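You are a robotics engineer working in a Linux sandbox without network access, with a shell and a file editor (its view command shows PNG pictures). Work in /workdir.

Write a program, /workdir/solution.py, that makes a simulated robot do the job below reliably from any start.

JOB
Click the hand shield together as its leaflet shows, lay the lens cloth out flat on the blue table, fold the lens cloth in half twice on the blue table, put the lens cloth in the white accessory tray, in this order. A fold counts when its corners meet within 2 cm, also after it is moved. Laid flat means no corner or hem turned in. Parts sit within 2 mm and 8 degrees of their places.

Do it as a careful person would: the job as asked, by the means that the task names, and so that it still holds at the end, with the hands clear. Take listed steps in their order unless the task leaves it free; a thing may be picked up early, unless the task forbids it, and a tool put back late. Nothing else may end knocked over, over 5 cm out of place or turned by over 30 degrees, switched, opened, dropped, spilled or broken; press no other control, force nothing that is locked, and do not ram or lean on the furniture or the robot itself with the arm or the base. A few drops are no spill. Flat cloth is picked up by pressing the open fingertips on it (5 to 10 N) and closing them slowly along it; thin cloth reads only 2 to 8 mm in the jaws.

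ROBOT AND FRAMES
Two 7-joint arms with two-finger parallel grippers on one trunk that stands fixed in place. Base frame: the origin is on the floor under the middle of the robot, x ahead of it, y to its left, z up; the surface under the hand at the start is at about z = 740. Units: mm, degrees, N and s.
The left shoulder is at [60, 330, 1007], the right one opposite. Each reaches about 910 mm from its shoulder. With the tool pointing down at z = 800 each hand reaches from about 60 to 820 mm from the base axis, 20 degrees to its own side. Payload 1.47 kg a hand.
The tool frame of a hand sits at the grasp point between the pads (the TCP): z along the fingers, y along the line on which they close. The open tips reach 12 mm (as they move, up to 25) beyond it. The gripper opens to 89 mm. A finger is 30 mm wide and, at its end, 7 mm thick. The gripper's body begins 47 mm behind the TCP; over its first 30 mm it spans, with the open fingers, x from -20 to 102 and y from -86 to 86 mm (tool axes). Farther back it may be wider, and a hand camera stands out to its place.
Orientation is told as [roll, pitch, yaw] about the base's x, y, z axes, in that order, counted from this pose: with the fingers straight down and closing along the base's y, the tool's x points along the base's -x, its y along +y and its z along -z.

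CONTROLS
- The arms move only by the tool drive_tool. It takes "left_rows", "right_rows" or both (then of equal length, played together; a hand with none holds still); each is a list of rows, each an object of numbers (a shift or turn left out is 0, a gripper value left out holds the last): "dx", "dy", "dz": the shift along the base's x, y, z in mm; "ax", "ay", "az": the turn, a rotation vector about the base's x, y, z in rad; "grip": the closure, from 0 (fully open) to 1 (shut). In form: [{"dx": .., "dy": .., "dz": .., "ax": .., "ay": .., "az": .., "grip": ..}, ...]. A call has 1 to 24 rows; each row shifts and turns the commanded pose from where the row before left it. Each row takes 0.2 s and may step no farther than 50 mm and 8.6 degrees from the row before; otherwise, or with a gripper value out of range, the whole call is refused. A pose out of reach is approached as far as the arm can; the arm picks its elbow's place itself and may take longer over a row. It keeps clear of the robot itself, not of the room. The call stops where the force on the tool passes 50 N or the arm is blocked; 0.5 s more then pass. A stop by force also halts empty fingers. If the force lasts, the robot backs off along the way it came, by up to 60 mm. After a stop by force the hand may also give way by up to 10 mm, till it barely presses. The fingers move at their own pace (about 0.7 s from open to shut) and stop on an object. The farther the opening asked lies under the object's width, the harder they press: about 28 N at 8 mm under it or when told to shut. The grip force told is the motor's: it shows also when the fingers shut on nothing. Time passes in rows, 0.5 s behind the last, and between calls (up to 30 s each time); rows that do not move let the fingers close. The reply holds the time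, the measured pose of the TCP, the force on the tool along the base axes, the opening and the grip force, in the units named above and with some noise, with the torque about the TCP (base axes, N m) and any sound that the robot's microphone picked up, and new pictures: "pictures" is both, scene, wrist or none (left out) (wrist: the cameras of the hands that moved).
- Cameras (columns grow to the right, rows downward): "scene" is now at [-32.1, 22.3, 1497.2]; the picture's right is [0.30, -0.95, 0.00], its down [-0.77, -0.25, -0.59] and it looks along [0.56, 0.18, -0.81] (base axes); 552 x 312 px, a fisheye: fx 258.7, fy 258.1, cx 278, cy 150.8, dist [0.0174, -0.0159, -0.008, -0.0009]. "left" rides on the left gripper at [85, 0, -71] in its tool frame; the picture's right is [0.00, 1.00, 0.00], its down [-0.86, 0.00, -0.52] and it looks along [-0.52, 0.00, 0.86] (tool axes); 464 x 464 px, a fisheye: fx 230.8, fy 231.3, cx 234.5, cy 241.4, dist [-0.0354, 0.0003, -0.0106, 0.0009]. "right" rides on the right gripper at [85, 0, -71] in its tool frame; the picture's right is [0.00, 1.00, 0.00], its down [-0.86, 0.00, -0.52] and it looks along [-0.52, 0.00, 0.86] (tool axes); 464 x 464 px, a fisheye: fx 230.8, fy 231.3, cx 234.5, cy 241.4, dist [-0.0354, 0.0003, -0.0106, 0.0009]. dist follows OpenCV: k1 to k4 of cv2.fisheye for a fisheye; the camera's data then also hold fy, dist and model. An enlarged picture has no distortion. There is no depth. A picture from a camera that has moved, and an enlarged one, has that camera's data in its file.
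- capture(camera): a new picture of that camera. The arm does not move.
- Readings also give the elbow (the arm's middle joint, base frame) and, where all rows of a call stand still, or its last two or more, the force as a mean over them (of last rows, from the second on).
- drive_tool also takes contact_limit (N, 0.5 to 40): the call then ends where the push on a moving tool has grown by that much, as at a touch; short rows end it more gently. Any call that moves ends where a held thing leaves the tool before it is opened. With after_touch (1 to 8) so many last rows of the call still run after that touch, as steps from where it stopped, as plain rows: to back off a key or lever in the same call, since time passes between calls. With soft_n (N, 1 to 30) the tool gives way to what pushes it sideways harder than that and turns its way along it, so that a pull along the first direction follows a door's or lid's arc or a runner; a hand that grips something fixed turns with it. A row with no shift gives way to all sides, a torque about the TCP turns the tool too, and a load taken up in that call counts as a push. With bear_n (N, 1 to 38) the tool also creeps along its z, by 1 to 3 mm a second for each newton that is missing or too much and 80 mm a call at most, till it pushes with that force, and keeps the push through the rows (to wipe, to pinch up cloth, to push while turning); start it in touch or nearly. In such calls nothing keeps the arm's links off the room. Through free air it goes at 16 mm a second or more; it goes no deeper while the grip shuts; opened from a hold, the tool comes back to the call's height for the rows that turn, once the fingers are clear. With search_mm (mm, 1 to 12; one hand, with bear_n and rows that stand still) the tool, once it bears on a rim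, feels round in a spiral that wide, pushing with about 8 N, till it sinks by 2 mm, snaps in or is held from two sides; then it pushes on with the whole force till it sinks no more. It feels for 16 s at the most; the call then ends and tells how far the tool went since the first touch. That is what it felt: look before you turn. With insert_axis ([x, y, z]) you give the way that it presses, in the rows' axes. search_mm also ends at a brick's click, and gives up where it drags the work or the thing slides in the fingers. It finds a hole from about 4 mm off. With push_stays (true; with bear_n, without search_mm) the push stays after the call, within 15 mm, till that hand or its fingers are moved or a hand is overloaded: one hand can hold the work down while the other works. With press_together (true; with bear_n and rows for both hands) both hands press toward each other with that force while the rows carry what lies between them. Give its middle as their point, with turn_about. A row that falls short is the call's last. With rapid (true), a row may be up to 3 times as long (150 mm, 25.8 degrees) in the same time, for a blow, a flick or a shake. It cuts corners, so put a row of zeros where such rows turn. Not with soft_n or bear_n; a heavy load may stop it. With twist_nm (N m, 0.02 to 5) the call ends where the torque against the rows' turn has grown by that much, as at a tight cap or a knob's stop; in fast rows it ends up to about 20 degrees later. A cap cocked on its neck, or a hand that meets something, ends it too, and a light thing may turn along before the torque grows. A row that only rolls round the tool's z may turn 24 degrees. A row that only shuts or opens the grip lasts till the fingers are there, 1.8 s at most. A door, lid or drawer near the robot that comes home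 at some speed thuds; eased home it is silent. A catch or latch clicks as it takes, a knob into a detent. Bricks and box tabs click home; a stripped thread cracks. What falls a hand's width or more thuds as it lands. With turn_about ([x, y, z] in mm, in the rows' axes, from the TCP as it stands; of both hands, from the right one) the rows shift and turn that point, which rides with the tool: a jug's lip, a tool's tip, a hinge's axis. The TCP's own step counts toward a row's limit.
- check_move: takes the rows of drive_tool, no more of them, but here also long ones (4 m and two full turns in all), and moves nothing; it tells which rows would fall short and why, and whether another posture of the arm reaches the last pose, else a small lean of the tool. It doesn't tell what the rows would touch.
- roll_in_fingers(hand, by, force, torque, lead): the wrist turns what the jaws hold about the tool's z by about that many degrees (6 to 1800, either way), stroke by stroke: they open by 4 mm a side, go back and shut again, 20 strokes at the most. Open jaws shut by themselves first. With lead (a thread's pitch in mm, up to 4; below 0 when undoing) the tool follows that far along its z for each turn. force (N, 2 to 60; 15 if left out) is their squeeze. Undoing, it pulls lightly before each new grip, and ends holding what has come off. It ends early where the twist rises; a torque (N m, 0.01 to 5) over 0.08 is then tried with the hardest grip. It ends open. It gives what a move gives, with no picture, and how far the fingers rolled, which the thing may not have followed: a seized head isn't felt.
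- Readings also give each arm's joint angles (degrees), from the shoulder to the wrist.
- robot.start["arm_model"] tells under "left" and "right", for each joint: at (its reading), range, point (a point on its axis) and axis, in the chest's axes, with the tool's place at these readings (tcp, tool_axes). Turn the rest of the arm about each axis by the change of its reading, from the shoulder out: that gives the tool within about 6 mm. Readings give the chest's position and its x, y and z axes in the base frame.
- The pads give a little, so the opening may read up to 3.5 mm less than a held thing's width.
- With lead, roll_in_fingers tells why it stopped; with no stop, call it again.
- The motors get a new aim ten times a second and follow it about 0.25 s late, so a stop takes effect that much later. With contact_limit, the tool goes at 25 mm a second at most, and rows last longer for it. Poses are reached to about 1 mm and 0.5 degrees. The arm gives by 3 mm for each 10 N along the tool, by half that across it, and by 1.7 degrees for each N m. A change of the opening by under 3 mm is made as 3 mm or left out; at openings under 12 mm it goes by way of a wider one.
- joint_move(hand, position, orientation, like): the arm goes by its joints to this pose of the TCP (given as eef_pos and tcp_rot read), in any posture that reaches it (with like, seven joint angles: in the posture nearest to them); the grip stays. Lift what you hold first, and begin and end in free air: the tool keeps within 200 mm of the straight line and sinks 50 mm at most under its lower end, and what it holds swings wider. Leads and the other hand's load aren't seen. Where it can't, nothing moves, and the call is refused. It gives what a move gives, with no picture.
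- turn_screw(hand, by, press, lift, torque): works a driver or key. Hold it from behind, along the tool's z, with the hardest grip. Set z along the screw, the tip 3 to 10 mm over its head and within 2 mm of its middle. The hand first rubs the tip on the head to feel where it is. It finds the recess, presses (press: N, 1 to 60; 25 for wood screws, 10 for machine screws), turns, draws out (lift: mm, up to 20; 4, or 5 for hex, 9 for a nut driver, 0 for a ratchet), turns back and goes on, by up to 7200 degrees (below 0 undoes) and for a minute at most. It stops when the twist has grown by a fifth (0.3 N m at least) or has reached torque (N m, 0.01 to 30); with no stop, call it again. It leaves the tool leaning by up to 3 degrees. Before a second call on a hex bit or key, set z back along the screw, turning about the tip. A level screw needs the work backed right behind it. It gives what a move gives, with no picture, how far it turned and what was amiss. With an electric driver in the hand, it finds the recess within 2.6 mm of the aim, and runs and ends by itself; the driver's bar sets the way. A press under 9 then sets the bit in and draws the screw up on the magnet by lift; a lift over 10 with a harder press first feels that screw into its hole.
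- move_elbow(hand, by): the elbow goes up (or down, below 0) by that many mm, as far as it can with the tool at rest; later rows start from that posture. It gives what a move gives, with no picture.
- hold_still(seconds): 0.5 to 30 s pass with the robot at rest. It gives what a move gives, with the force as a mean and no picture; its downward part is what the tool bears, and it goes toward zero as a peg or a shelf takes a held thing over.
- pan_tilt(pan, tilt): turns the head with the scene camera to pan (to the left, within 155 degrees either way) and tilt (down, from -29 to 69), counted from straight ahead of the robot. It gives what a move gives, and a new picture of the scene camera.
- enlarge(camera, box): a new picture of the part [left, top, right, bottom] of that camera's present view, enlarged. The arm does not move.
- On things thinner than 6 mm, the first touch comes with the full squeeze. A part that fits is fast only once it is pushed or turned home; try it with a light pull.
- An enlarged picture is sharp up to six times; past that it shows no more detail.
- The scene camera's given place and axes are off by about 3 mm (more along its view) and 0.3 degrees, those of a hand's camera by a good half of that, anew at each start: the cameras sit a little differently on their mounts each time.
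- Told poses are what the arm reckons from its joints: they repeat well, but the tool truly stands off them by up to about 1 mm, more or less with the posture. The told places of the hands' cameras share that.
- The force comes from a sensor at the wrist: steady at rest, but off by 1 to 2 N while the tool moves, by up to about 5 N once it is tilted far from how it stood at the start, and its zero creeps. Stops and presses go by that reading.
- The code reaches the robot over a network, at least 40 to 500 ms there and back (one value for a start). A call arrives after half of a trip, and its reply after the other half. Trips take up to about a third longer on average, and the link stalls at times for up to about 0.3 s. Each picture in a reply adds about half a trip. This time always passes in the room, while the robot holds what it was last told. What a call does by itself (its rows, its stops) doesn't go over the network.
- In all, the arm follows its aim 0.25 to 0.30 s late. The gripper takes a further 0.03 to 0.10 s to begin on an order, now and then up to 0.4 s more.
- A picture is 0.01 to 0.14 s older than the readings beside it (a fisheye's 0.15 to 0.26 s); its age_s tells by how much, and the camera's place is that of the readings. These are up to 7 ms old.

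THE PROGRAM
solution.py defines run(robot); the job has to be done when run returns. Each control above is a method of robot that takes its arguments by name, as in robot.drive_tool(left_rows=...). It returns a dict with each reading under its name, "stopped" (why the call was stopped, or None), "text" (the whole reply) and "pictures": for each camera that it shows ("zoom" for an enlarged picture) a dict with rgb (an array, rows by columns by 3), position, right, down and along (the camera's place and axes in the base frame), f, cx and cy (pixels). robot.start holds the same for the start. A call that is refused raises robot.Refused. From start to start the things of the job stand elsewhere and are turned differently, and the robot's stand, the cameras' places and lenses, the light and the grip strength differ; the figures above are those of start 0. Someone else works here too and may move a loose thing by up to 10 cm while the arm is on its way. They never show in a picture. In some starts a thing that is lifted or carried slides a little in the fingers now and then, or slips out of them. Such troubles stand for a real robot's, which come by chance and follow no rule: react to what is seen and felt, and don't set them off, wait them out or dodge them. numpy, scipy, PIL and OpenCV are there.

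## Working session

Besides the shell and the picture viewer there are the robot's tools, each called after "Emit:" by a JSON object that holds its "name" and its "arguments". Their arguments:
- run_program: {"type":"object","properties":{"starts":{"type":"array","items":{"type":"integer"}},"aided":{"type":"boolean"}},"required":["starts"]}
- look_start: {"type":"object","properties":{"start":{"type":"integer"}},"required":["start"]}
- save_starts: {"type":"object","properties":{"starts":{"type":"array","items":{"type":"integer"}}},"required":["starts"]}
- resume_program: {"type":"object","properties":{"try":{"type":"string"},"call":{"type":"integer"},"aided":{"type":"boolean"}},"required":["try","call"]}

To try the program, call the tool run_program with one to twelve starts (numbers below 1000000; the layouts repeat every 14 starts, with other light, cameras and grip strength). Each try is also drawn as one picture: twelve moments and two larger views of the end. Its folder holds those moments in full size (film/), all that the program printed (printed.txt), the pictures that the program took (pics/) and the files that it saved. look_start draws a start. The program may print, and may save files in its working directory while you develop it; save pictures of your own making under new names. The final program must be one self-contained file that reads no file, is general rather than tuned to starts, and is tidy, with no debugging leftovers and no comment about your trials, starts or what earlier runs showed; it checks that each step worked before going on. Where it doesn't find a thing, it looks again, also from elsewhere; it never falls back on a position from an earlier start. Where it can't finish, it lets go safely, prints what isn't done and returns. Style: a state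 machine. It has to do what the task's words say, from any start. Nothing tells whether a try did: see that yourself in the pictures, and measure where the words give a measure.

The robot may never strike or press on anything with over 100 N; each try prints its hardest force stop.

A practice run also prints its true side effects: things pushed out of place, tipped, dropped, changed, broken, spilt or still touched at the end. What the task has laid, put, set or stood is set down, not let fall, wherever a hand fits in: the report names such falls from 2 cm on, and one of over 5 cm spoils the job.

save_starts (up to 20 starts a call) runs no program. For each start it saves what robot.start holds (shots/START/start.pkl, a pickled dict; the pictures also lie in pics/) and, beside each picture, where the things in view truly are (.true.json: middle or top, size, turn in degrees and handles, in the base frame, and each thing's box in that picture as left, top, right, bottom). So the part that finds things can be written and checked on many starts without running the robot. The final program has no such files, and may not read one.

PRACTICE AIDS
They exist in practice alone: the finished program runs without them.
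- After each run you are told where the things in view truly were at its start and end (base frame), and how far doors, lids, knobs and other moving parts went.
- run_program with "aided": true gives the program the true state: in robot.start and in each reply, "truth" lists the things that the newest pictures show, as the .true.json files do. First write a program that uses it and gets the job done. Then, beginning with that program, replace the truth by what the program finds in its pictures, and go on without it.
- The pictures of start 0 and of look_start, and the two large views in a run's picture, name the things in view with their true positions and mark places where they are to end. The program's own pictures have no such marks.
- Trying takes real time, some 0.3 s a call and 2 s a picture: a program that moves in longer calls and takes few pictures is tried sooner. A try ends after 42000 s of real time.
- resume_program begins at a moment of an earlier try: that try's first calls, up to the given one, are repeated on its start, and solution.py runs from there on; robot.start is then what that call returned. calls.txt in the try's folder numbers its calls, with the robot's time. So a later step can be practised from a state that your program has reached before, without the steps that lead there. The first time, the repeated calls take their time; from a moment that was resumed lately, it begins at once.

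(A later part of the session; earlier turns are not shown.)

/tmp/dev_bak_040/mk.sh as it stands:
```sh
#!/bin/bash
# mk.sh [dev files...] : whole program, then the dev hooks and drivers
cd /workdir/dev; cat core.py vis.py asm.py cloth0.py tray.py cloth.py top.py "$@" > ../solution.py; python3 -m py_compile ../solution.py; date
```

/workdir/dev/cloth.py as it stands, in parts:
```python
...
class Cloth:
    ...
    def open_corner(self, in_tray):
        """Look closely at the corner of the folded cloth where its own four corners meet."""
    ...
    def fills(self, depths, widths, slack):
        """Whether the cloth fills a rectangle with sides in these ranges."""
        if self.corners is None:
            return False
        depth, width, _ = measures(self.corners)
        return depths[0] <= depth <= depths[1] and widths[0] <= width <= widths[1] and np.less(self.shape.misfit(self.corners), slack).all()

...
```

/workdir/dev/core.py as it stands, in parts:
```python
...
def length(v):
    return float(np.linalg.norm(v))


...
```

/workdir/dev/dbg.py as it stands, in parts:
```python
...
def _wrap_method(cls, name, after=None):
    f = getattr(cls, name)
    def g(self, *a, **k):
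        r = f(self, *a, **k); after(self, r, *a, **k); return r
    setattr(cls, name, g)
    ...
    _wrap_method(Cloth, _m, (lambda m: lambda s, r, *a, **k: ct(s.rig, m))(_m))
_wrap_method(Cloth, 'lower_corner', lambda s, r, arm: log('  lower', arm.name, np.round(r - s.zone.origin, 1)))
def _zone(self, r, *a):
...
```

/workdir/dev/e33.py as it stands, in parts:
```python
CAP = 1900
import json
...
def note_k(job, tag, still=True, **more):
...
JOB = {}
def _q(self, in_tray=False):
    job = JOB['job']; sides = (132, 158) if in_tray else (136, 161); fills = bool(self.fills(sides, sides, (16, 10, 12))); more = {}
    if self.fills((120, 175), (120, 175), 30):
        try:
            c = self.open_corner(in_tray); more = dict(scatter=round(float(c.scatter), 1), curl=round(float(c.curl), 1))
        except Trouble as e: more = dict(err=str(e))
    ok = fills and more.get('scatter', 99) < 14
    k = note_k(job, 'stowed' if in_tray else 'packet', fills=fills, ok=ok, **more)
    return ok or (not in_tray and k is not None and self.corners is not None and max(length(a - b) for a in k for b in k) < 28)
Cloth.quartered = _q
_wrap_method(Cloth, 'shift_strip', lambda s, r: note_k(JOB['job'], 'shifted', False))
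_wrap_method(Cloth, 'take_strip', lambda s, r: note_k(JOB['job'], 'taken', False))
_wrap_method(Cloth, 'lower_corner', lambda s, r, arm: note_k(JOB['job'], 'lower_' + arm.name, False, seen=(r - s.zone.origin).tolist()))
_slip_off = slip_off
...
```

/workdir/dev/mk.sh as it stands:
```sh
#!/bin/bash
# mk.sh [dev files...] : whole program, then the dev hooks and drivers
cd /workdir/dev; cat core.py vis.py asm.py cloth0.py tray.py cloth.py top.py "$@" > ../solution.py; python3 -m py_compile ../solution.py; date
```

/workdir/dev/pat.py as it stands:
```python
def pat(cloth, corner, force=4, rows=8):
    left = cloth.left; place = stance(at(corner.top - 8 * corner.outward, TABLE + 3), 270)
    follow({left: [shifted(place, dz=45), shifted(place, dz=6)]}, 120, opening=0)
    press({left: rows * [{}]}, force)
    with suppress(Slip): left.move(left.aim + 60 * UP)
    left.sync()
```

View /workdir/runs/068_start148/film.png

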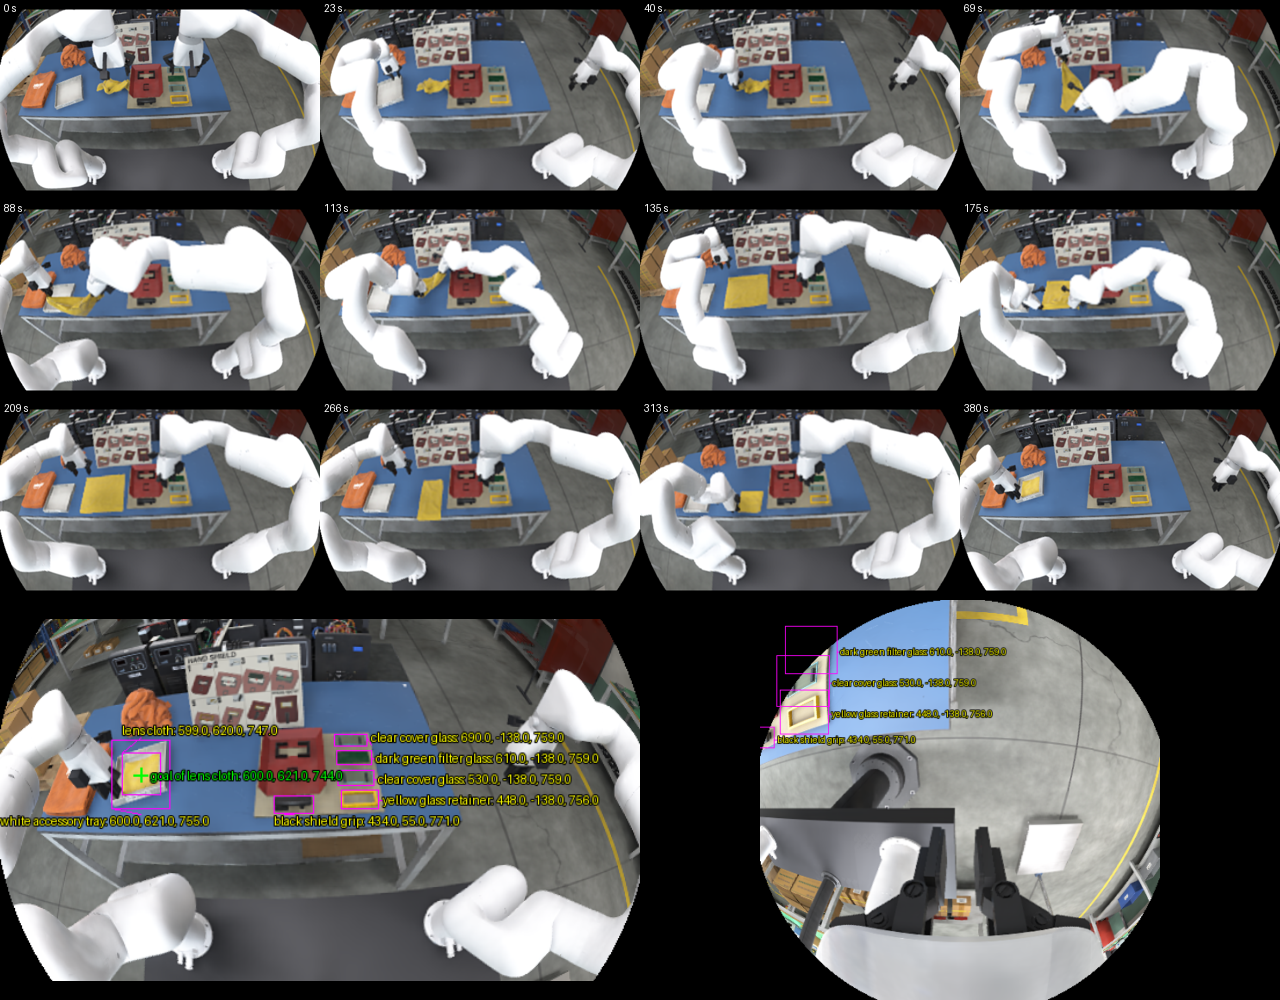

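```bash
cd /workdir/dev; python3 - <<'EOF'
s = open('e33.py').read()
i, j = s.index('def _q('), s.index('Cloth.quartered = _q')
s = s[:i] + '''def _q(self, in_tray=False):
    job = JOB['job']; fills = bool(self.fills((134, 160), (134, 160), (16, 10, 20))); more = {}; c = None
    def look():
        try:
            c = self.open_corner(in_tray); return c, dict(scatter=round(float(c.scatter), 1), curl=round(float(c.curl), 1))
        except Trouble as e: return None, dict(err=str(e))
    if self.fills((120, 175), (120, 175), 30): c, more = look()
    if c is not None and not in_tray and job.tries == 1:
        note_k(job, 'packet0', fills=fills, **more); pat(self, c); c, more = look()
    ok = fills and more.get('scatter', 99) < (17 if in_tray else 15)
    k = note_k(job, 'stowed' if in_tray else 'packet', fills=fills, ok=ok, **more)
    return ok or (not in_tray and k is not None and self.corners is not None and max(length(a - b) for a in k for b in k) < 28)
''' + s[j:]
s = s.replace('CAP = 1900', 'CAP = 1520')
s = s.replace("_wrap_method(Cloth, 'lower_corner'", "_wrap_method(Cloth, 'take_fold', lambda s, r: note_k(JOB['job'], 'pinched', False))\n_wrap_method(Cloth, 'lower_corner'")
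open('e36.py', 'w').write(s)
EOF
./mk.sh dbg.py pat.py e36.py; tail -22 e36.py
```

```text
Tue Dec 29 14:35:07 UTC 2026
def slip_off(arms):
    note_k(JOB['job'], 'laid', False); _slip_off(arms)
class Trial(Job):
    def fold_once(self):
        rig, cloth = self.rig, self.cloth; JOB['job'] = self
        rig.drive({rig.left: STILL[:1]}); k = true_k(rig)
        if k is not None:
            c = k[:, :2].mean(0)
            self.ids = [int(np.argmax((k[:, :2] - c) @ heading(a))) for a in (-135, 135, -45, 45)]  # top near, top far, low near, low far
        note_k(self, 'flat', False)
        try: return Job.fold_once(self)
        finally: note_k(self, 'strip', ok=bool(cloth.halved))
    def stow_cloth(self):
        Job.stow_cloth(self)
        return State.JUDGE_CLOTH if self.rig.last['t'] < CAP - 450 else State.RETURN_TRAY
    def spread_cloth(self):
        if self.rig.last['t'] > CAP - 300: return State.RETURN_TRAY
        return Job.spread_cloth(self)
def run(robot):
    global PATIENCE
    PATIENCE = CAP - 130
    Trial(robot).run()
```

Emit:
{"name": "run_program", "arguments": {"starts": [184,185,186,187,188,189,190,191,192,193,194,195], "aided": true}}

```text
start 184: the program ran to its end; ended at 1417 s after 763 calls; force stops 0; side effects: none; picture: runs/069_start184/film.png
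truly, at the start (base frame, mm): clear cover glass middle [640.0, 12.0, 759.0], turned -90.0 degrees; dark green filter glass middle [560.0, 12.0, 759.0], turned -90.0 degrees; clear cover glass middle [480.0, 12.0, 759.0], turned -90.0 degrees; yellow glass retainer middle [383.0, -55.0, 756.0], turned 46.0 degrees; black shield grip middle [384.0, 205.0, 771.0], turned 0.0 degrees; lens cloth middle [461.0, 463.0, 760.0], its own corners [[434.0, 566.0, 741.0], [471.0, 438.0, 741.0], [422.0, 347.0, 741.0], [493.0, 382.0, 770.0]], 21% lying open; blue table top [670.0, 490.0, 740.0], turned -90.0 degrees; white accessory tray top [500.0, 763.0, 744.0], turned -86.0 degrees; hand shield middle [554.0, 208.0, 766.0], turned -90.0 degrees; short kitting board middle [520.0, 130.0, 749.0], turned -90.0 degrees
truly, at the end (base frame, mm): dark green filter glass middle [595.0, 209.0, 763.0], turned -90.0 degrees; clear cover glass middle [595.0, 208.0, 766.0], turned -90.0 degrees; yellow glass retainer middle [594.0, 208.0, 774.0], turned 89.0 degrees; black shield grip middle [459.0, 209.0, 774.0], turned -90.0 degrees; lens cloth middle [483.0, 498.0, 742.0], its own corners [[340.0, 358.0, 741.0], [353.0, 638.0, 742.0], [621.0, 597.0, 766.0], [631.0, 362.0, 742.0]], 87% lying open; blue table top [670.0, 490.0, 740.0], turned -90.0 degrees; white accessory tray top [500.0, 763.0, 744.0], turned -85.0 degrees; white accessory tray middle [500.0, 763.0, 755.0], turned -85.0 degrees; hand shield middle [548.0, 208.0, 766.0], turned -90.0 degrees
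SPREAD_CLOTH: more than one corner trails
STOW_CLOTH: the cloth does not lie folded in the tray
STOW_CLOTH: the cloth does not lie folded in the tray
SPREAD_CLOTH: no corner trails within reach
Not done: lay the lens cloth out flat; fold it in half; fold it in half again; put it in the tray

start 185: the program ran to its end; ended at 1384 s after 835 calls; force stops 0; side effects: none; picture: runs/069_start185/film.png
truly, at the start (base frame, mm): clear cover glass middle [640.0, 12.0, 759.0], turned -90.0 degrees; dark green filter glass middle [560.0, 12.0, 759.0], turned -90.0 degrees; clear cover glass middle [480.0, 12.0, 759.0], turned -90.0 degrees; yellow glass retainer middle [374.0, -32.0, 756.0], turned -180.0 degrees; black shield grip middle [384.0, 205.0, 771.0], turned 0.0 degrees; lens cloth middle [537.0, 446.0, 756.0], its own corners [[516.0, 540.0, 741.0], [588.0, 472.0, 741.0], [502.0, 329.0, 750.0], [447.0, 358.0, 741.0]], 27% lying open; blue table top [670.0, 490.0, 740.0], turned -90.0 degrees; white accessory tray top [560.0, 733.0, 744.0], turned -90.0 degrees; short kitting board middle [520.0, 130.0, 749.0], turned -90.0 degrees; hand shield middle [554.0, 208.0, 766.0], turned -90.0 degrees; shield leaflet middle [821.0, 439.0, 873.0], turned -86.0 degrees; white accessory tray middle [560.0, 733.0, 755.0], turned -90.0 degrees
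truly, at the end (base frame, mm): dark green filter glass middle [593.0, 210.0, 763.0], turned -90.0 degrees; clear cover glass middle [593.0, 210.0, 766.0], turned -90.0 degrees; yellow glass retainer middle [593.0, 210.0, 774.0], turned 89.0 degrees; black shield grip middle [458.0, 211.0, 774.0], turned -90.0 degrees; lens cloth middle [392.0, 440.0, 744.0], its own corners [[323.0, 513.0, 743.0], [320.0, 507.0, 741.0], [371.0, 530.0, 745.0], [326.0, 511.0, 748.0]], 27% lying open; blue table top [670.0, 490.0, 740.0], turned -90.0 degrees; white accessory tray top [559.0, 733.0, 744.0], turned -90.0 degrees; hand shield middle [546.0, 210.0, 766.0], turned -90.0 degrees; white accessory tray middle [559.0, 733.0, 755.0], turned -90.0 degrees
SPREAD_CLOTH: more than one corner trails
SPREAD_CLOTH: more than one corner trails
SPREAD_CLOTH: the cloth is still doubled
SPREAD_CLOTH: the cloth is still doubled
SPREAD_CLOTH: more than one corner trails
SPREAD_CLOTH: more than one corner trails
SPREAD_CLOTH: more than one corner trails
SPREAD_CLOTH: more than one corner trails
SPREAD_CLOTH: no corner trails within reach
SPREAD_CLOTH: no corner trails within reach
TAKE_FOLD: the quarters do not lie on each other
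Not done: lay the lens cloth out flat; fold it in half; fold it in half again; put it in the tray

start 186: the program ran to its end; ended at 1360 s after 752 calls; force stops 0; side effects: none; picture: runs/069_start186/film.png
truly, at the start (base frame, mm): clear cover glass middle [690.0, -138.0, 759.0], turned -90.0 degrees; dark green filter glass middle [610.0, -138.0, 759.0], turned -90.0 degrees; clear cover glass middle [530.0, -138.0, 759.0], turned -90.0 degrees; yellow glass retainer middle [412.0, -225.0, 753.0], turned 81.0 degrees; black shield grip middle [434.0, 55.0, 771.0], turned 0.0 degrees; lens cloth middle [524.0, 328.0, 759.0], its own corners [[500.0, 421.0, 741.0], [573.0, 345.0, 741.0], [487.0, 219.0, 741.0], [482.0, 248.0, 741.0]], 19% lying open; blue table top [720.0, 340.0, 740.0], turned -90.0 degrees; white accessory tray top [551.0, 582.0, 744.0], turned -72.0 degrees; short kitting board middle [570.0, -20.0, 749.0], turned -90.0 degrees; hand shield middle [604.0, 58.0, 766.0], turned -90.0 degrees
truly, at the end (base frame, mm): dark green filter glass middle [640.0, 52.0, 763.0], turned -89.0 degrees; clear cover glass middle [640.0, 52.0, 766.0], turned -89.0 degrees; yellow glass retainer middle [640.0, 51.0, 774.0], turned 91.0 degrees; black shield grip middle [505.0, 50.0, 774.0], turned -90.0 degrees; lens cloth middle [482.0, 292.0, 742.0], its own corners [[324.0, 333.0, 734.0], [344.0, 356.0, 753.0], [635.0, 364.0, 745.0], [616.0, 371.0, 741.0]], 51% lying open; blue table top [720.0, 340.0, 740.0], turned -90.0 degrees; white accessory tray top [550.0, 582.0, 744.0], turned -72.0 degrees; white accessory tray middle [550.0, 582.0, 755.0], turned -72.0 degrees
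LINE_UP: stopped in row 5 (right hand): the held thing left the tool; the commanded pose is now the measured one
LINE_UP: stopped in row 6 (right hand): the held thing left the tool; the commanded pose is now the measured one
LINE_UP: stopped in row 4 (right hand): the held thing left the tool; the commanded pose is now the measured one
LINE_UP: stopped in row 9 (right hand): the held thing left the tool; the commanded pose is now the measured one
LINE_UP: the part has slid in the fingers
LINE_UP: the part has slid in the fingers
CLEAR_HANDS: stopped in row 3 (right hand): the held thing left the tool; the commanded pose is now the measured one
SEAT_PART: the yellow retainer jams
SPREAD_CLOTH: no corner trails within reach
SPREAD_CLOTH: no corner trails within reach
SPREAD_CLOTH: the cloth is still doubled
SPREAD_CLOTH: no corner trails within reach
SHIFT_STRIP: the strip is not fit for the second fold
Not done: lay the lens cloth out flat; fold it in half; fold it in half again; put it in the tray

start 187: the program ran to its end; ended at 1543 s after 825 calls; force stops 0; side effects: none; picture: runs/069_start187/film.png
truly, at the start (base frame, mm): clear cover glass middle [690.0, -138.0, 759.0], turned -90.0 degrees; dark green filter glass middle [610.0, -138.0, 759.0], turned -90.0 degrees; clear cover glass middle [530.0, -138.0, 759.0], turned -90.0 degrees; yellow glass retainer middle [419.0, -192.0, 756.0], turned 33.0 degrees; black shield grip middle [434.0, 55.0, 771.0], turned 0.0 degrees; lens cloth middle [566.0, 354.0, 757.0], its own corners [[563.0, 451.0, 741.0], [623.0, 362.0, 742.0], [509.0, 255.0, 741.0], [557.0, 278.0, 760.0]], 20% lying open; blue table top [720.0, 340.0, 740.0], turned -90.0 degrees; white accessory tray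 top [503.0, 583.0, 744.0], turned -95.0 degrees; hand shield middle [604.0, 58.0, 766.0], turned -90.0 degrees; short kitting board middle [570.0, -20.0, 749.0], turned -90.0 degrees
truly, at the end (base frame, mm): dark green filter glass middle [646.0, 54.0, 763.0], turned -91.0 degrees; clear cover glass middle [645.0, 53.0, 766.0], turned -91.0 degrees; yellow glass retainer middle [645.0, 53.0, 774.0], turned 89.0 degrees; black shield grip middle [510.0, 56.0, 774.0], turned -92.0 degrees; lens cloth middle [499.0, 587.0, 748.0], its own corners [[422.0, 538.0, 750.0], [429.0, 515.0, 750.0], [430.0, 514.0, 749.0], [422.0, 523.0, 745.0]], 26% lying open; blue table top [720.0, 340.0, 740.0], turned -90.0 degrees; white accessory tray top [503.0, 584.0, 744.0], turned -95.0 degrees; white accessory tray middle [503.0, 584.0, 755.0], turned -95.0 degrees
SPREAD_CLOTH: the corner lies too close to the other hand
SPREAD_CLOTH: the corner lies too close to the other hand
SPREAD_CLOTH: more than one corner trails
FOLD_ONCE: the halves do not lie on each other
SPREAD_CLOTH: more than one corner trails
STOW_CLOTH: the cloth does not lie folded in the tray
Not done: lay the lens cloth out flat; fold it in half; fold it in half again; put it in the tray

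start 188: the program ran to its end; ended at 1300 s after 690 calls; force stops 0; side effects: none; picture: runs/069_start188/film.png
truly, at the start (base frame, mm): clear cover glass middle [640.0, 12.0, 759.0], turned -90.0 degrees; dark green filter glass middle [560.0, 12.0, 759.0], turned -90.0 degrees; clear cover glass middle [480.0, 12.0, 759.0], turned -90.0 degrees; yellow glass retainer middle [393.0, -8.0, 756.0], turned -116.0 degrees; black shield grip middle [384.0, 205.0, 771.0], turned 0.0 degrees; lens cloth middle [473.0, 495.0, 757.0], its own corners [[466.0, 591.0, 741.0], [524.0, 494.0, 741.0], [419.0, 395.0, 741.0], [456.0, 423.0, 752.0]], 17% lying open; blue table top [670.0, 490.0, 740.0], turned -90.0 degrees; white accessory tray top [501.0, 779.0, 744.0], turned -111.0 degrees; short kitting board middle [520.0, 130.0, 749.0], turned -90.0 degrees; hand shield middle [554.0, 208.0, 766.0], turned -90.0 degrees
truly, at the end (base frame, mm): dark green filter glass middle [594.0, 208.0, 763.0], turned -89.0 degrees; yellow glass retainer middle [593.0, 208.0, 774.0], turned -89.0 degrees; black shield grip middle [458.0, 206.0, 774.0], turned -89.0 degrees; lens cloth middle [615.0, 416.0, 752.0], its own corners [[572.0, 311.0, 777.0], [516.0, 359.0, 754.0], [620.0, 504.0, 750.0], [638.0, 362.0, 741.0]], 29% lying open; blue table top [670.0, 490.0, 740.0], turned -90.0 degrees; white accessory tray top [501.0, 782.0, 744.0], turned -111.0 degrees; hand shield middle [547.0, 207.0, 766.0], turned -89.0 degrees; white accessory tray middle [501.0, 782.0, 755.0], turned -111.0 degrees
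SPREAD_CLOTH: the corner lies too close to the other hand
SPREAD_CLOTH: more than one corner trails
SPREAD_CLOTH: more than one corner trails
SPREAD_CLOTH: more than one corner trails
SPREAD_CLOTH: no corner trails within reach
SPREAD_CLOTH: more than one corner trails
SPREAD_CLOTH: the corner lies too close to the other hand
Not done: lay the lens cloth out flat; fold it in half; fold it in half again; put it in the tray

start 189: the program ran to its end; ended at 1248 s after 703 calls; force stops 0; side effects: none; picture: runs/069_start189/film.png
truly, at the start (base frame, mm): clear cover glass middle [690.0, -188.0, 759.0], turned -90.0 degrees; dark green filter glass middle [610.0, -188.0, 759.0], turned -90.0 degrees; clear cover glass middle [530.0, -188.0, 759.0], turned -90.0 degrees; yellow glass retainer middle [446.0, -244.0, 756.0], turned 113.0 degrees; black shield grip middle [434.0, 5.0, 771.0], turned 0.0 degrees; lens cloth middle [575.0, 262.0, 760.0], its own corners [[566.0, 359.0, 741.0], [634.0, 281.0, 743.0], [538.0, 159.0, 741.0], [574.0, 181.0, 760.0]], 19% lying open; blue table top [720.0, 290.0, 740.0], turned -90.0 degrees; white accessory tray top [634.0, 535.0, 744.0], turned -92.0 degrees; short kitting board middle [570.0, -70.0, 749.0], turned -90.0 degrees; hand shield middle [604.0, 8.0, 766.0], turned -90.0 degrees
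truly, at the end (base frame, mm): dark green filter glass middle [647.0, 6.0, 763.0], turned -90.0 degrees; clear cover glass middle [646.0, 7.0, 766.0], turned -90.0 degrees; yellow glass retainer middle [646.0, 6.0, 774.0], turned 90.0 degrees; black shield grip middle [511.0, 7.0, 774.0], turned -90.0 degrees; lens cloth middle [631.0, 260.0, 749.0], its own corners [[540.0, 358.0, 746.0], [616.0, 159.0, 745.0], [644.0, 121.0, 753.0], [540.0, 357.0, 741.0]], 30% lying open; blue table top [720.0, 290.0, 740.0], turned -90.0 degrees; white accessory tray top [633.0, 535.0, 744.0], turned -92.0 degrees; white accessory tray middle [633.0, 535.0, 755.0], turned -92.0 degrees
LINE_UP: stopped in row 8 (right hand): the held thing left the tool; the commanded pose is now the measured one
SPREAD_CLOTH: no corner trails within reach
SPREAD_CLOTH: no corner trails within reach
SPREAD_CLOTH: no corner trails within reach
STOW_CLOTH: the cloth does not lie folded in the tray
SPREAD_CLOTH: more than one corner trails
SPREAD_CLOTH: more than one corner trails
SPREAD_CLOTH: the cloth is still doubled
Not done: lay the lens cloth out flat; fold it in half; fold it in half again; put it in the tray

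start 190: the program ran to its end; ended at 1360 s after 696 calls; force stops 0; side effects: none; picture: runs/069_start190/film.png
truly, at the start (base frame, mm): clear cover glass middle [690.0, -138.0, 759.0], turned -90.0 degrees; dark green filter glass middle [610.0, -138.0, 759.0], turned -90.0 degrees; clear cover glass middle [530.0, -138.0, 759.0], turned -90.0 degrees; yellow glass retainer middle [448.0, -138.0, 756.0], turned -90.0 degrees; black shield grip middle [434.0, 55.0, 771.0], turned 0.0 degrees; lens cloth middle [574.0, 271.0, 760.0], its own corners [[549.0, 383.0, 741.0], [624.0, 298.0, 742.0], [525.0, 169.0, 755.0], [575.0, 186.0, 791.0]], 21% lying open; blue table top [720.0, 340.0, 740.0], turned -90.0 degrees; white accessory tray top [552.0, 615.0, 744.0], turned -71.0 degrees; short kitting board middle [570.0, -20.0, 749.0], turned -90.0 degrees; hand shield middle [604.0, 58.0, 766.0], turned -90.0 degrees
truly, at the end (base frame, mm): dark green filter glass middle [645.0, 57.0, 763.0], turned -90.0 degrees; clear cover glass middle [645.0, 57.0, 766.0], turned -90.0 degrees; yellow glass retainer middle [645.0, 56.0, 774.0], turned -90.0 degrees; black shield grip middle [510.0, 56.0, 774.0], turned -90.0 degrees; lens cloth middle [551.0, 622.0, 749.0], its own corners [[508.0, 525.0, 745.0], [516.0, 527.0, 747.0], [514.0, 528.0, 748.0], [538.0, 558.0, 748.0]], 26% lying open; blue table top [720.0, 340.0, 740.0], turned -90.0 degrees; white accessory tray top [552.0, 616.0, 744.0], turned -71.0 degrees; white accessory tray middle [552.0, 616.0, 755.0], turned -71.0 degrees
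STOW_CLOTH: the cloth does not lie folded in the tray
SPREAD_CLOTH: no corner trails within reach
SPREAD_CLOTH: stopped in row 12 (right hand): the held thing left the tool; the commanded pose is now the measured one
SPREAD_CLOTH: the corner lies too close to the other hand
SPREAD_CLOTH: more than one corner trails
The job is done.

start 191: the program ran to its end; ended at 1328 s after 768 calls; force stops 0; side effects: none; picture: runs/069_start191/film.png
truly, at the start (base frame, mm): clear cover glass middle [640.0, 12.0, 759.0], turned -90.0 degrees; dark green filter glass middle [560.0, 12.0, 759.0], turned -90.0 degrees; clear cover glass middle [480.0, 12.0, 759.0], turned -90.0 degrees; yellow glass retainer middle [398.0, 12.0, 756.0], turned -90.0 degrees; black shield grip middle [384.0, 205.0, 771.0], turned 0.0 degrees; lens cloth middle [533.0, 503.0, 761.0], its own corners [[516.0, 611.0, 741.0], [579.0, 518.0, 742.0], [475.0, 407.0, 741.0], [559.0, 428.0, 747.0]], 20% lying open; blue table top [670.0, 490.0, 740.0], turned -90.0 degrees; white accessory tray top [500.0, 758.0, 744.0], turned -89.0 degrees; short kitting board middle [520.0, 130.0, 749.0], turned -90.0 degrees; hand shield middle [554.0, 208.0, 766.0], turned -90.0 degrees; shield leaflet middle [845.0, 476.0, 873.0], turned -97.0 degrees; white accessory tray middle [500.0, 758.0, 755.0], turned -89.0 degrees
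truly, at the end (base frame, mm): dark green filter glass middle [595.0, 207.0, 763.0], turned -90.0 degrees; clear cover glass middle [595.0, 207.0, 766.0], turned -90.0 degrees; yellow glass retainer middle [594.0, 207.0, 774.0], turned -91.0 degrees; black shield grip middle [459.0, 208.0, 774.0], turned -90.0 degrees; lens cloth middle [504.0, 744.0, 748.0], its own corners [[440.0, 662.0, 748.0], [448.0, 659.0, 749.0], [453.0, 661.0, 750.0], [446.0, 691.0, 757.0]], 28% lying open; blue table top [670.0, 490.0, 740.0], turned -90.0 degrees; white accessory tray top [500.0, 757.0, 744.0], turned -89.0 degrees; white accessory tray middle [500.0, 757.0, 755.0], turned -89.0 degrees; hand shield middle [548.0, 208.0, 766.0], turned -91.0 degrees
LINE_UP: stopped in row 4 (left hand): the held thing left the tool; the commanded pose is now the measured one
LINE_UP: the black grip does not go in
LINE_UP: the black grip does not go in
LINE_UP: the black grip does not go in
SPREAD_CLOTH: the cloth has slipped from the fingers
STOW_CLOTH: the cloth does not lie folded in the tray
SPREAD_CLOTH: no corner trails within reach
STOW_CLOTH: the cloth does not lie folded in the tray
Not done: lay the lens cloth out flat; fold it in half; fold it in half again; put it in the tray

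start 192: the program ran to its end; ended at 1271 s after 682 calls; force stops 0; side effects: none; picture: runs/069_start192/film.png
truly, at the start (base frame, mm): clear cover glass middle [640.0, 12.0, 759.0], turned -90.0 degrees; dark green filter glass middle [560.0, 12.0, 759.0], turned -90.0 degrees; clear cover glass middle [480.0, 12.0, 759.0], turned -90.0 degrees; yellow glass retainer middle [355.0, -69.0, 753.0], turned 83.0 degrees; black shield grip middle [374.0, 258.0, 764.0], turned 21.0 degrees; lens cloth middle [520.0, 543.0, 760.0], its own corners [[517.0, 641.0, 741.0], [579.0, 552.0, 741.0], [447.0, 447.0, 742.0], [474.0, 462.0, 744.0]], 26% lying open; blue table top [670.0, 490.0, 740.0], turned -90.0 degrees; white accessory tray top [512.0, 785.0, 744.0], turned -105.0 degrees; hand shield middle [554.0, 208.0, 766.0], turned -90.0 degrees; short kitting board middle [520.0, 130.0, 749.0], turned -90.0 degrees; shield leaflet middle [803.0, 402.0, 873.0], turned -91.0 degrees; white accessory tray middle [512.0, 785.0, 755.0], turned -105.0 degrees
truly, at the end (base frame, mm): dark green filter glass middle [595.0, 210.0, 763.0], turned -90.0 degrees; clear cover glass middle [595.0, 209.0, 766.0], turned -90.0 degrees; yellow glass retainer middle [595.0, 209.0, 774.0], turned 90.0 degrees; black shield grip middle [460.0, 209.0, 774.0], turned -90.0 degrees; lens cloth middle [403.0, 620.0, 742.0], its own corners [[342.0, 651.0, 754.0], [572.0, 580.0, 763.0], [336.0, 667.0, 745.0], [296.0, 591.0, 641.0]], 41% lying open; blue table top [670.0, 490.0, 740.0], turned -90.0 degrees; white accessory tray top [512.0, 786.0, 744.0], turned -105.0 degrees; hand shield middle [548.0, 209.0, 766.0], turned -90.0 degrees; white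 accessory tray middle [512.0, 786.0, 755.0], turned -105.0 degrees
LINE_UP: stopped in row 2 (left hand): the held thing left the tool; the commanded pose is now the measured one
LINE_UP: stopped in row 7 (left hand): the held thing left the tool; the commanded pose is now the measured one
LINE_UP: the part has slid in the fingers
SPREAD_CLOTH: the cloth is still doubled
SPREAD_CLOTH: more than one corner trails
SPREAD_CLOTH: stopped in row 5 (right hand): the held thing left the tool; the commanded pose is now the measured one
Not done: lay the lens cloth out flat; fold it in half; fold it in half again; put it in the tray

start 193: the program ran to its end; ended at 479 s after 280 calls; force stops 0; side effects: none; picture: runs/069_start193/film.png
truly, at the start (base frame, mm): clear cover glass middle [690.0, -188.0, 759.0], turned -90.0 degrees; dark green filter glass middle [610.0, -188.0, 759.0], turned -90.0 degrees; clear cover glass middle [530.0, -188.0, 759.0], turned -90.0 degrees; yellow glass retainer middle [419.0, -261.0, 755.0], turned -126.0 degrees; black shield grip middle [434.0, 5.0, 771.0], turned 0.0 degrees; lens cloth middle [609.0, 289.0, 760.0], its own corners [[601.0, 386.0, 741.0], [653.0, 289.0, 742.0], [552.0, 202.0, 742.0], [566.0, 228.0, 778.0]], 18% lying open; blue table top [720.0, 290.0, 740.0], turned -90.0 degrees; white accessory tray top [596.0, 521.0, 744.0], turned -103.0 degrees; short kitting board middle [570.0, -70.0, 749.0], turned -90.0 degrees; hand shield middle [604.0, 8.0, 766.0], turned -90.0 degrees
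truly, at the end (base frame, mm): clear cover glass middle [683.0, -188.0, 759.0], turned -89.0 degrees; dark green filter glass middle [613.0, -188.0, 759.0], turned -90.0 degrees; clear cover glass middle [530.0, -188.0, 759.0], turned -90.0 degrees; yellow glass retainer middle [419.0, -261.0, 755.0], turned -126.0 degrees; black shield grip middle [434.0, 5.0, 771.0], turned 0.0 degrees; lens cloth middle [609.0, 289.0, 760.0], its own corners [[601.0, 386.0, 741.0], [653.0, 289.0, 742.0], [552.0, 202.0, 742.0], [566.0, 228.0, 778.0]], 18% lying open; blue table top [720.0, 290.0, 740.0], turned -90.0 degrees; white accessory tray top [596.0, 521.0, 744.0], turned -103.0 degrees; white accessory tray middle [596.0, 521.0, 755.0], turned -103.0 degrees
FIND_PART: the clear cover glass is not in sight
FIND_PART: the clear cover glass is not in sight
LINE_UP: the part has slid in the fingers
FIND_PART: the clear cover glass is not in sight
FIND_PART: the clear cover glass is not in sight
FIND_PART: the clear cover glass is not in sight
LINE_UP: the part has slid in the fingers
FIND_PART: the clear cover glass is not in sight
FIND_PART: the clear cover glass is not in sight
FIND_PART: the clear cover glass is not in sight
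FIND_PART: the clear cover glass is not in sight
PICK_PART: the clear cover glass is not in the fingers
LINE_UP: the part has slid in the fingers
FIND_PART: the clear cover glass is not in sight
FIND_PART: the clear cover glass is not in sight
FIND_PART: the clear cover glass is not in sight
LINE_UP: the part has slid in the fingers
FIND_PART: the clear cover glass is not in sight
FIND_PART: the clear cover glass is not in sight
FIND_PART: the clear cover glass is not in sight
PICK_PART: the clear cover glass is not in the fingers
FIND_PART: the clear cover glass is not in sight
Not done: put in the clear cover glass; put in the dark green filter glass; put in the clear cover glass; put in the yellow retainer; put in the black grip; lay the lens cloth out flat; fold it in half; fold it in half again; put it in the tray

start 194: the program ran to its end; ended at 1243 s after 730 calls; force stops 0; side effects: none; picture: runs/069_start194/film.png
truly, at the start (base frame, mm): clear cover glass middle [690.0, -138.0, 759.0], turned -90.0 degrees; dark green filter glass middle [610.0, -138.0, 759.0], turned -90.0 degrees; clear cover glass middle [530.0, -138.0, 759.0], turned -90.0 degrees; yellow glass retainer middle [420.0, -153.0, 756.0], turned -108.0 degrees; black shield grip middle [434.0, 55.0, 771.0], turned 0.0 degrees; lens cloth middle [629.0, 331.0, 759.0], its own corners [[616.0, 428.0, 741.0], [681.0, 346.0, 741.0], [592.0, 220.0, 741.0], [623.0, 248.0, 761.0]], 20% lying open; blue table top [720.0, 340.0, 740.0], turned -90.0 degrees; white accessory tray top [534.0, 590.0, 744.0], turned -108.0 degrees; hand shield middle [604.0, 58.0, 766.0], turned -90.0 degrees; short kitting board middle [570.0, -20.0, 749.0], turned -90.0 degrees
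truly, at the end (base frame, mm): dark green filter glass middle [644.0, 58.0, 763.0], turned -90.0 degrees; clear cover glass middle [644.0, 58.0, 766.0], turned -90.0 degrees; yellow glass retainer middle [644.0, 57.0, 774.0], turned -89.0 degrees; black shield grip middle [509.0, 57.0, 774.0], turned -90.0 degrees; lens cloth middle [609.0, 261.0, 757.0], its own corners [[638.0, 315.0, 762.0], [465.0, 208.0, 760.0], [648.0, 294.0, 802.0], [556.0, 306.0, 744.0]], 25% lying open; blue table top [720.0, 340.0, 740.0], turned -90.0 degrees; white accessory tray top [534.0, 591.0, 744.0], turned -108.0 degrees; white accessory tray middle [534.0, 591.0, 755.0], turned -108.0 degrees
LINE_UP: stopped in row 2 (right hand): the held thing left the tool; the commanded pose is now the measured one
LINE_UP: stopped in row 5 (right hand): the held thing left the tool; the commanded pose is now the measured one
LINE_UP: stopped in row 11 (right hand): the held thing left the tool; the commanded pose is now the measured one
SPREAD_CLOTH: the fingers have not caught the corner
STOW_CLOTH: the cloth does not lie folded in the tray
SPREAD_CLOTH: no corner trails within reach
SPREAD_CLOTH: the fingers have not caught the cloth
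FOLD_AGAIN: the quarters do not lie on each other
SPREAD_CLOTH: no corner trails within reach
SPREAD_CLOTH: no corner trails within reach
SPREAD_CLOTH: no corner trails within reach
Not done: lay the lens cloth out flat; fold it in half; fold it in half again; put it in the tray

start 195: the program ran to its end; ended at 1296 s after 643 calls; force stops 0; side effects: none; picture: runs/069_start195/film.png
truly, at the start (base frame, mm): clear cover glass middle [690.0, -138.0, 759.0], turned -90.0 degrees; dark green filter glass middle [610.0, -138.0, 759.0], turned -90.0 degrees; clear cover glass middle [530.0, -138.0, 759.0], turned -90.0 degrees; yellow glass retainer middle [422.0, -146.0, 756.0], turned -136.0 degrees; black shield grip middle [434.0, 55.0, 771.0], turned 0.0 degrees; lens cloth middle [532.0, 305.0, 760.0], its own corners [[493.0, 398.0, 741.0], [575.0, 319.0, 742.0], [505.0, 193.0, 741.0], [496.0, 227.0, 747.0]], 17% lying open; blue table top [720.0, 340.0, 740.0], turned -90.0 degrees; white accessory tray top [532.0, 567.0, 744.0], turned -91.0 degrees; short kitting board middle [570.0, -20.0, 749.0], turned -90.0 degrees; hand shield middle [604.0, 58.0, 766.0], turned -90.0 degrees
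truly, at the end (base frame, mm): dark green filter glass middle [647.0, 55.0, 763.0], turned -90.0 degrees; clear cover glass middle [646.0, 56.0, 766.0], turned -90.0 degrees; yellow glass retainer middle [646.0, 56.0, 774.0], turned -90.0 degrees; black shield grip middle [511.0, 55.0, 774.0], turned -90.0 degrees; lens cloth middle [532.0, 572.0, 747.0], its own corners [[461.0, 495.0, 745.0], [465.0, 508.0, 753.0], [463.0, 508.0, 749.0], [468.0, 494.0, 754.0]], 25% lying open; blue table top [720.0, 340.0, 740.0], turned -90.0 degrees; white accessory tray top [532.0, 568.0, 744.0], turned -90.0 degrees; white accessory tray middle [532.0, 568.0, 755.0], turned -90.0 degrees
SPREAD_CLOTH: no corner trails within reach
SPREAD_CLOTH: no corner trails within reach
SPREAD_CLOTH: more than one corner trails
SPREAD_CLOTH: more than one corner trails
SPREAD_CLOTH: the cloth is still doubled
SPREAD_CLOTH: the fingers have not caught the corner
STOW_CLOTH: the cloth does not lie folded in the tray
Not done: lay the lens cloth out flat; fold it in half; fold it in half again; put it in the tray
```

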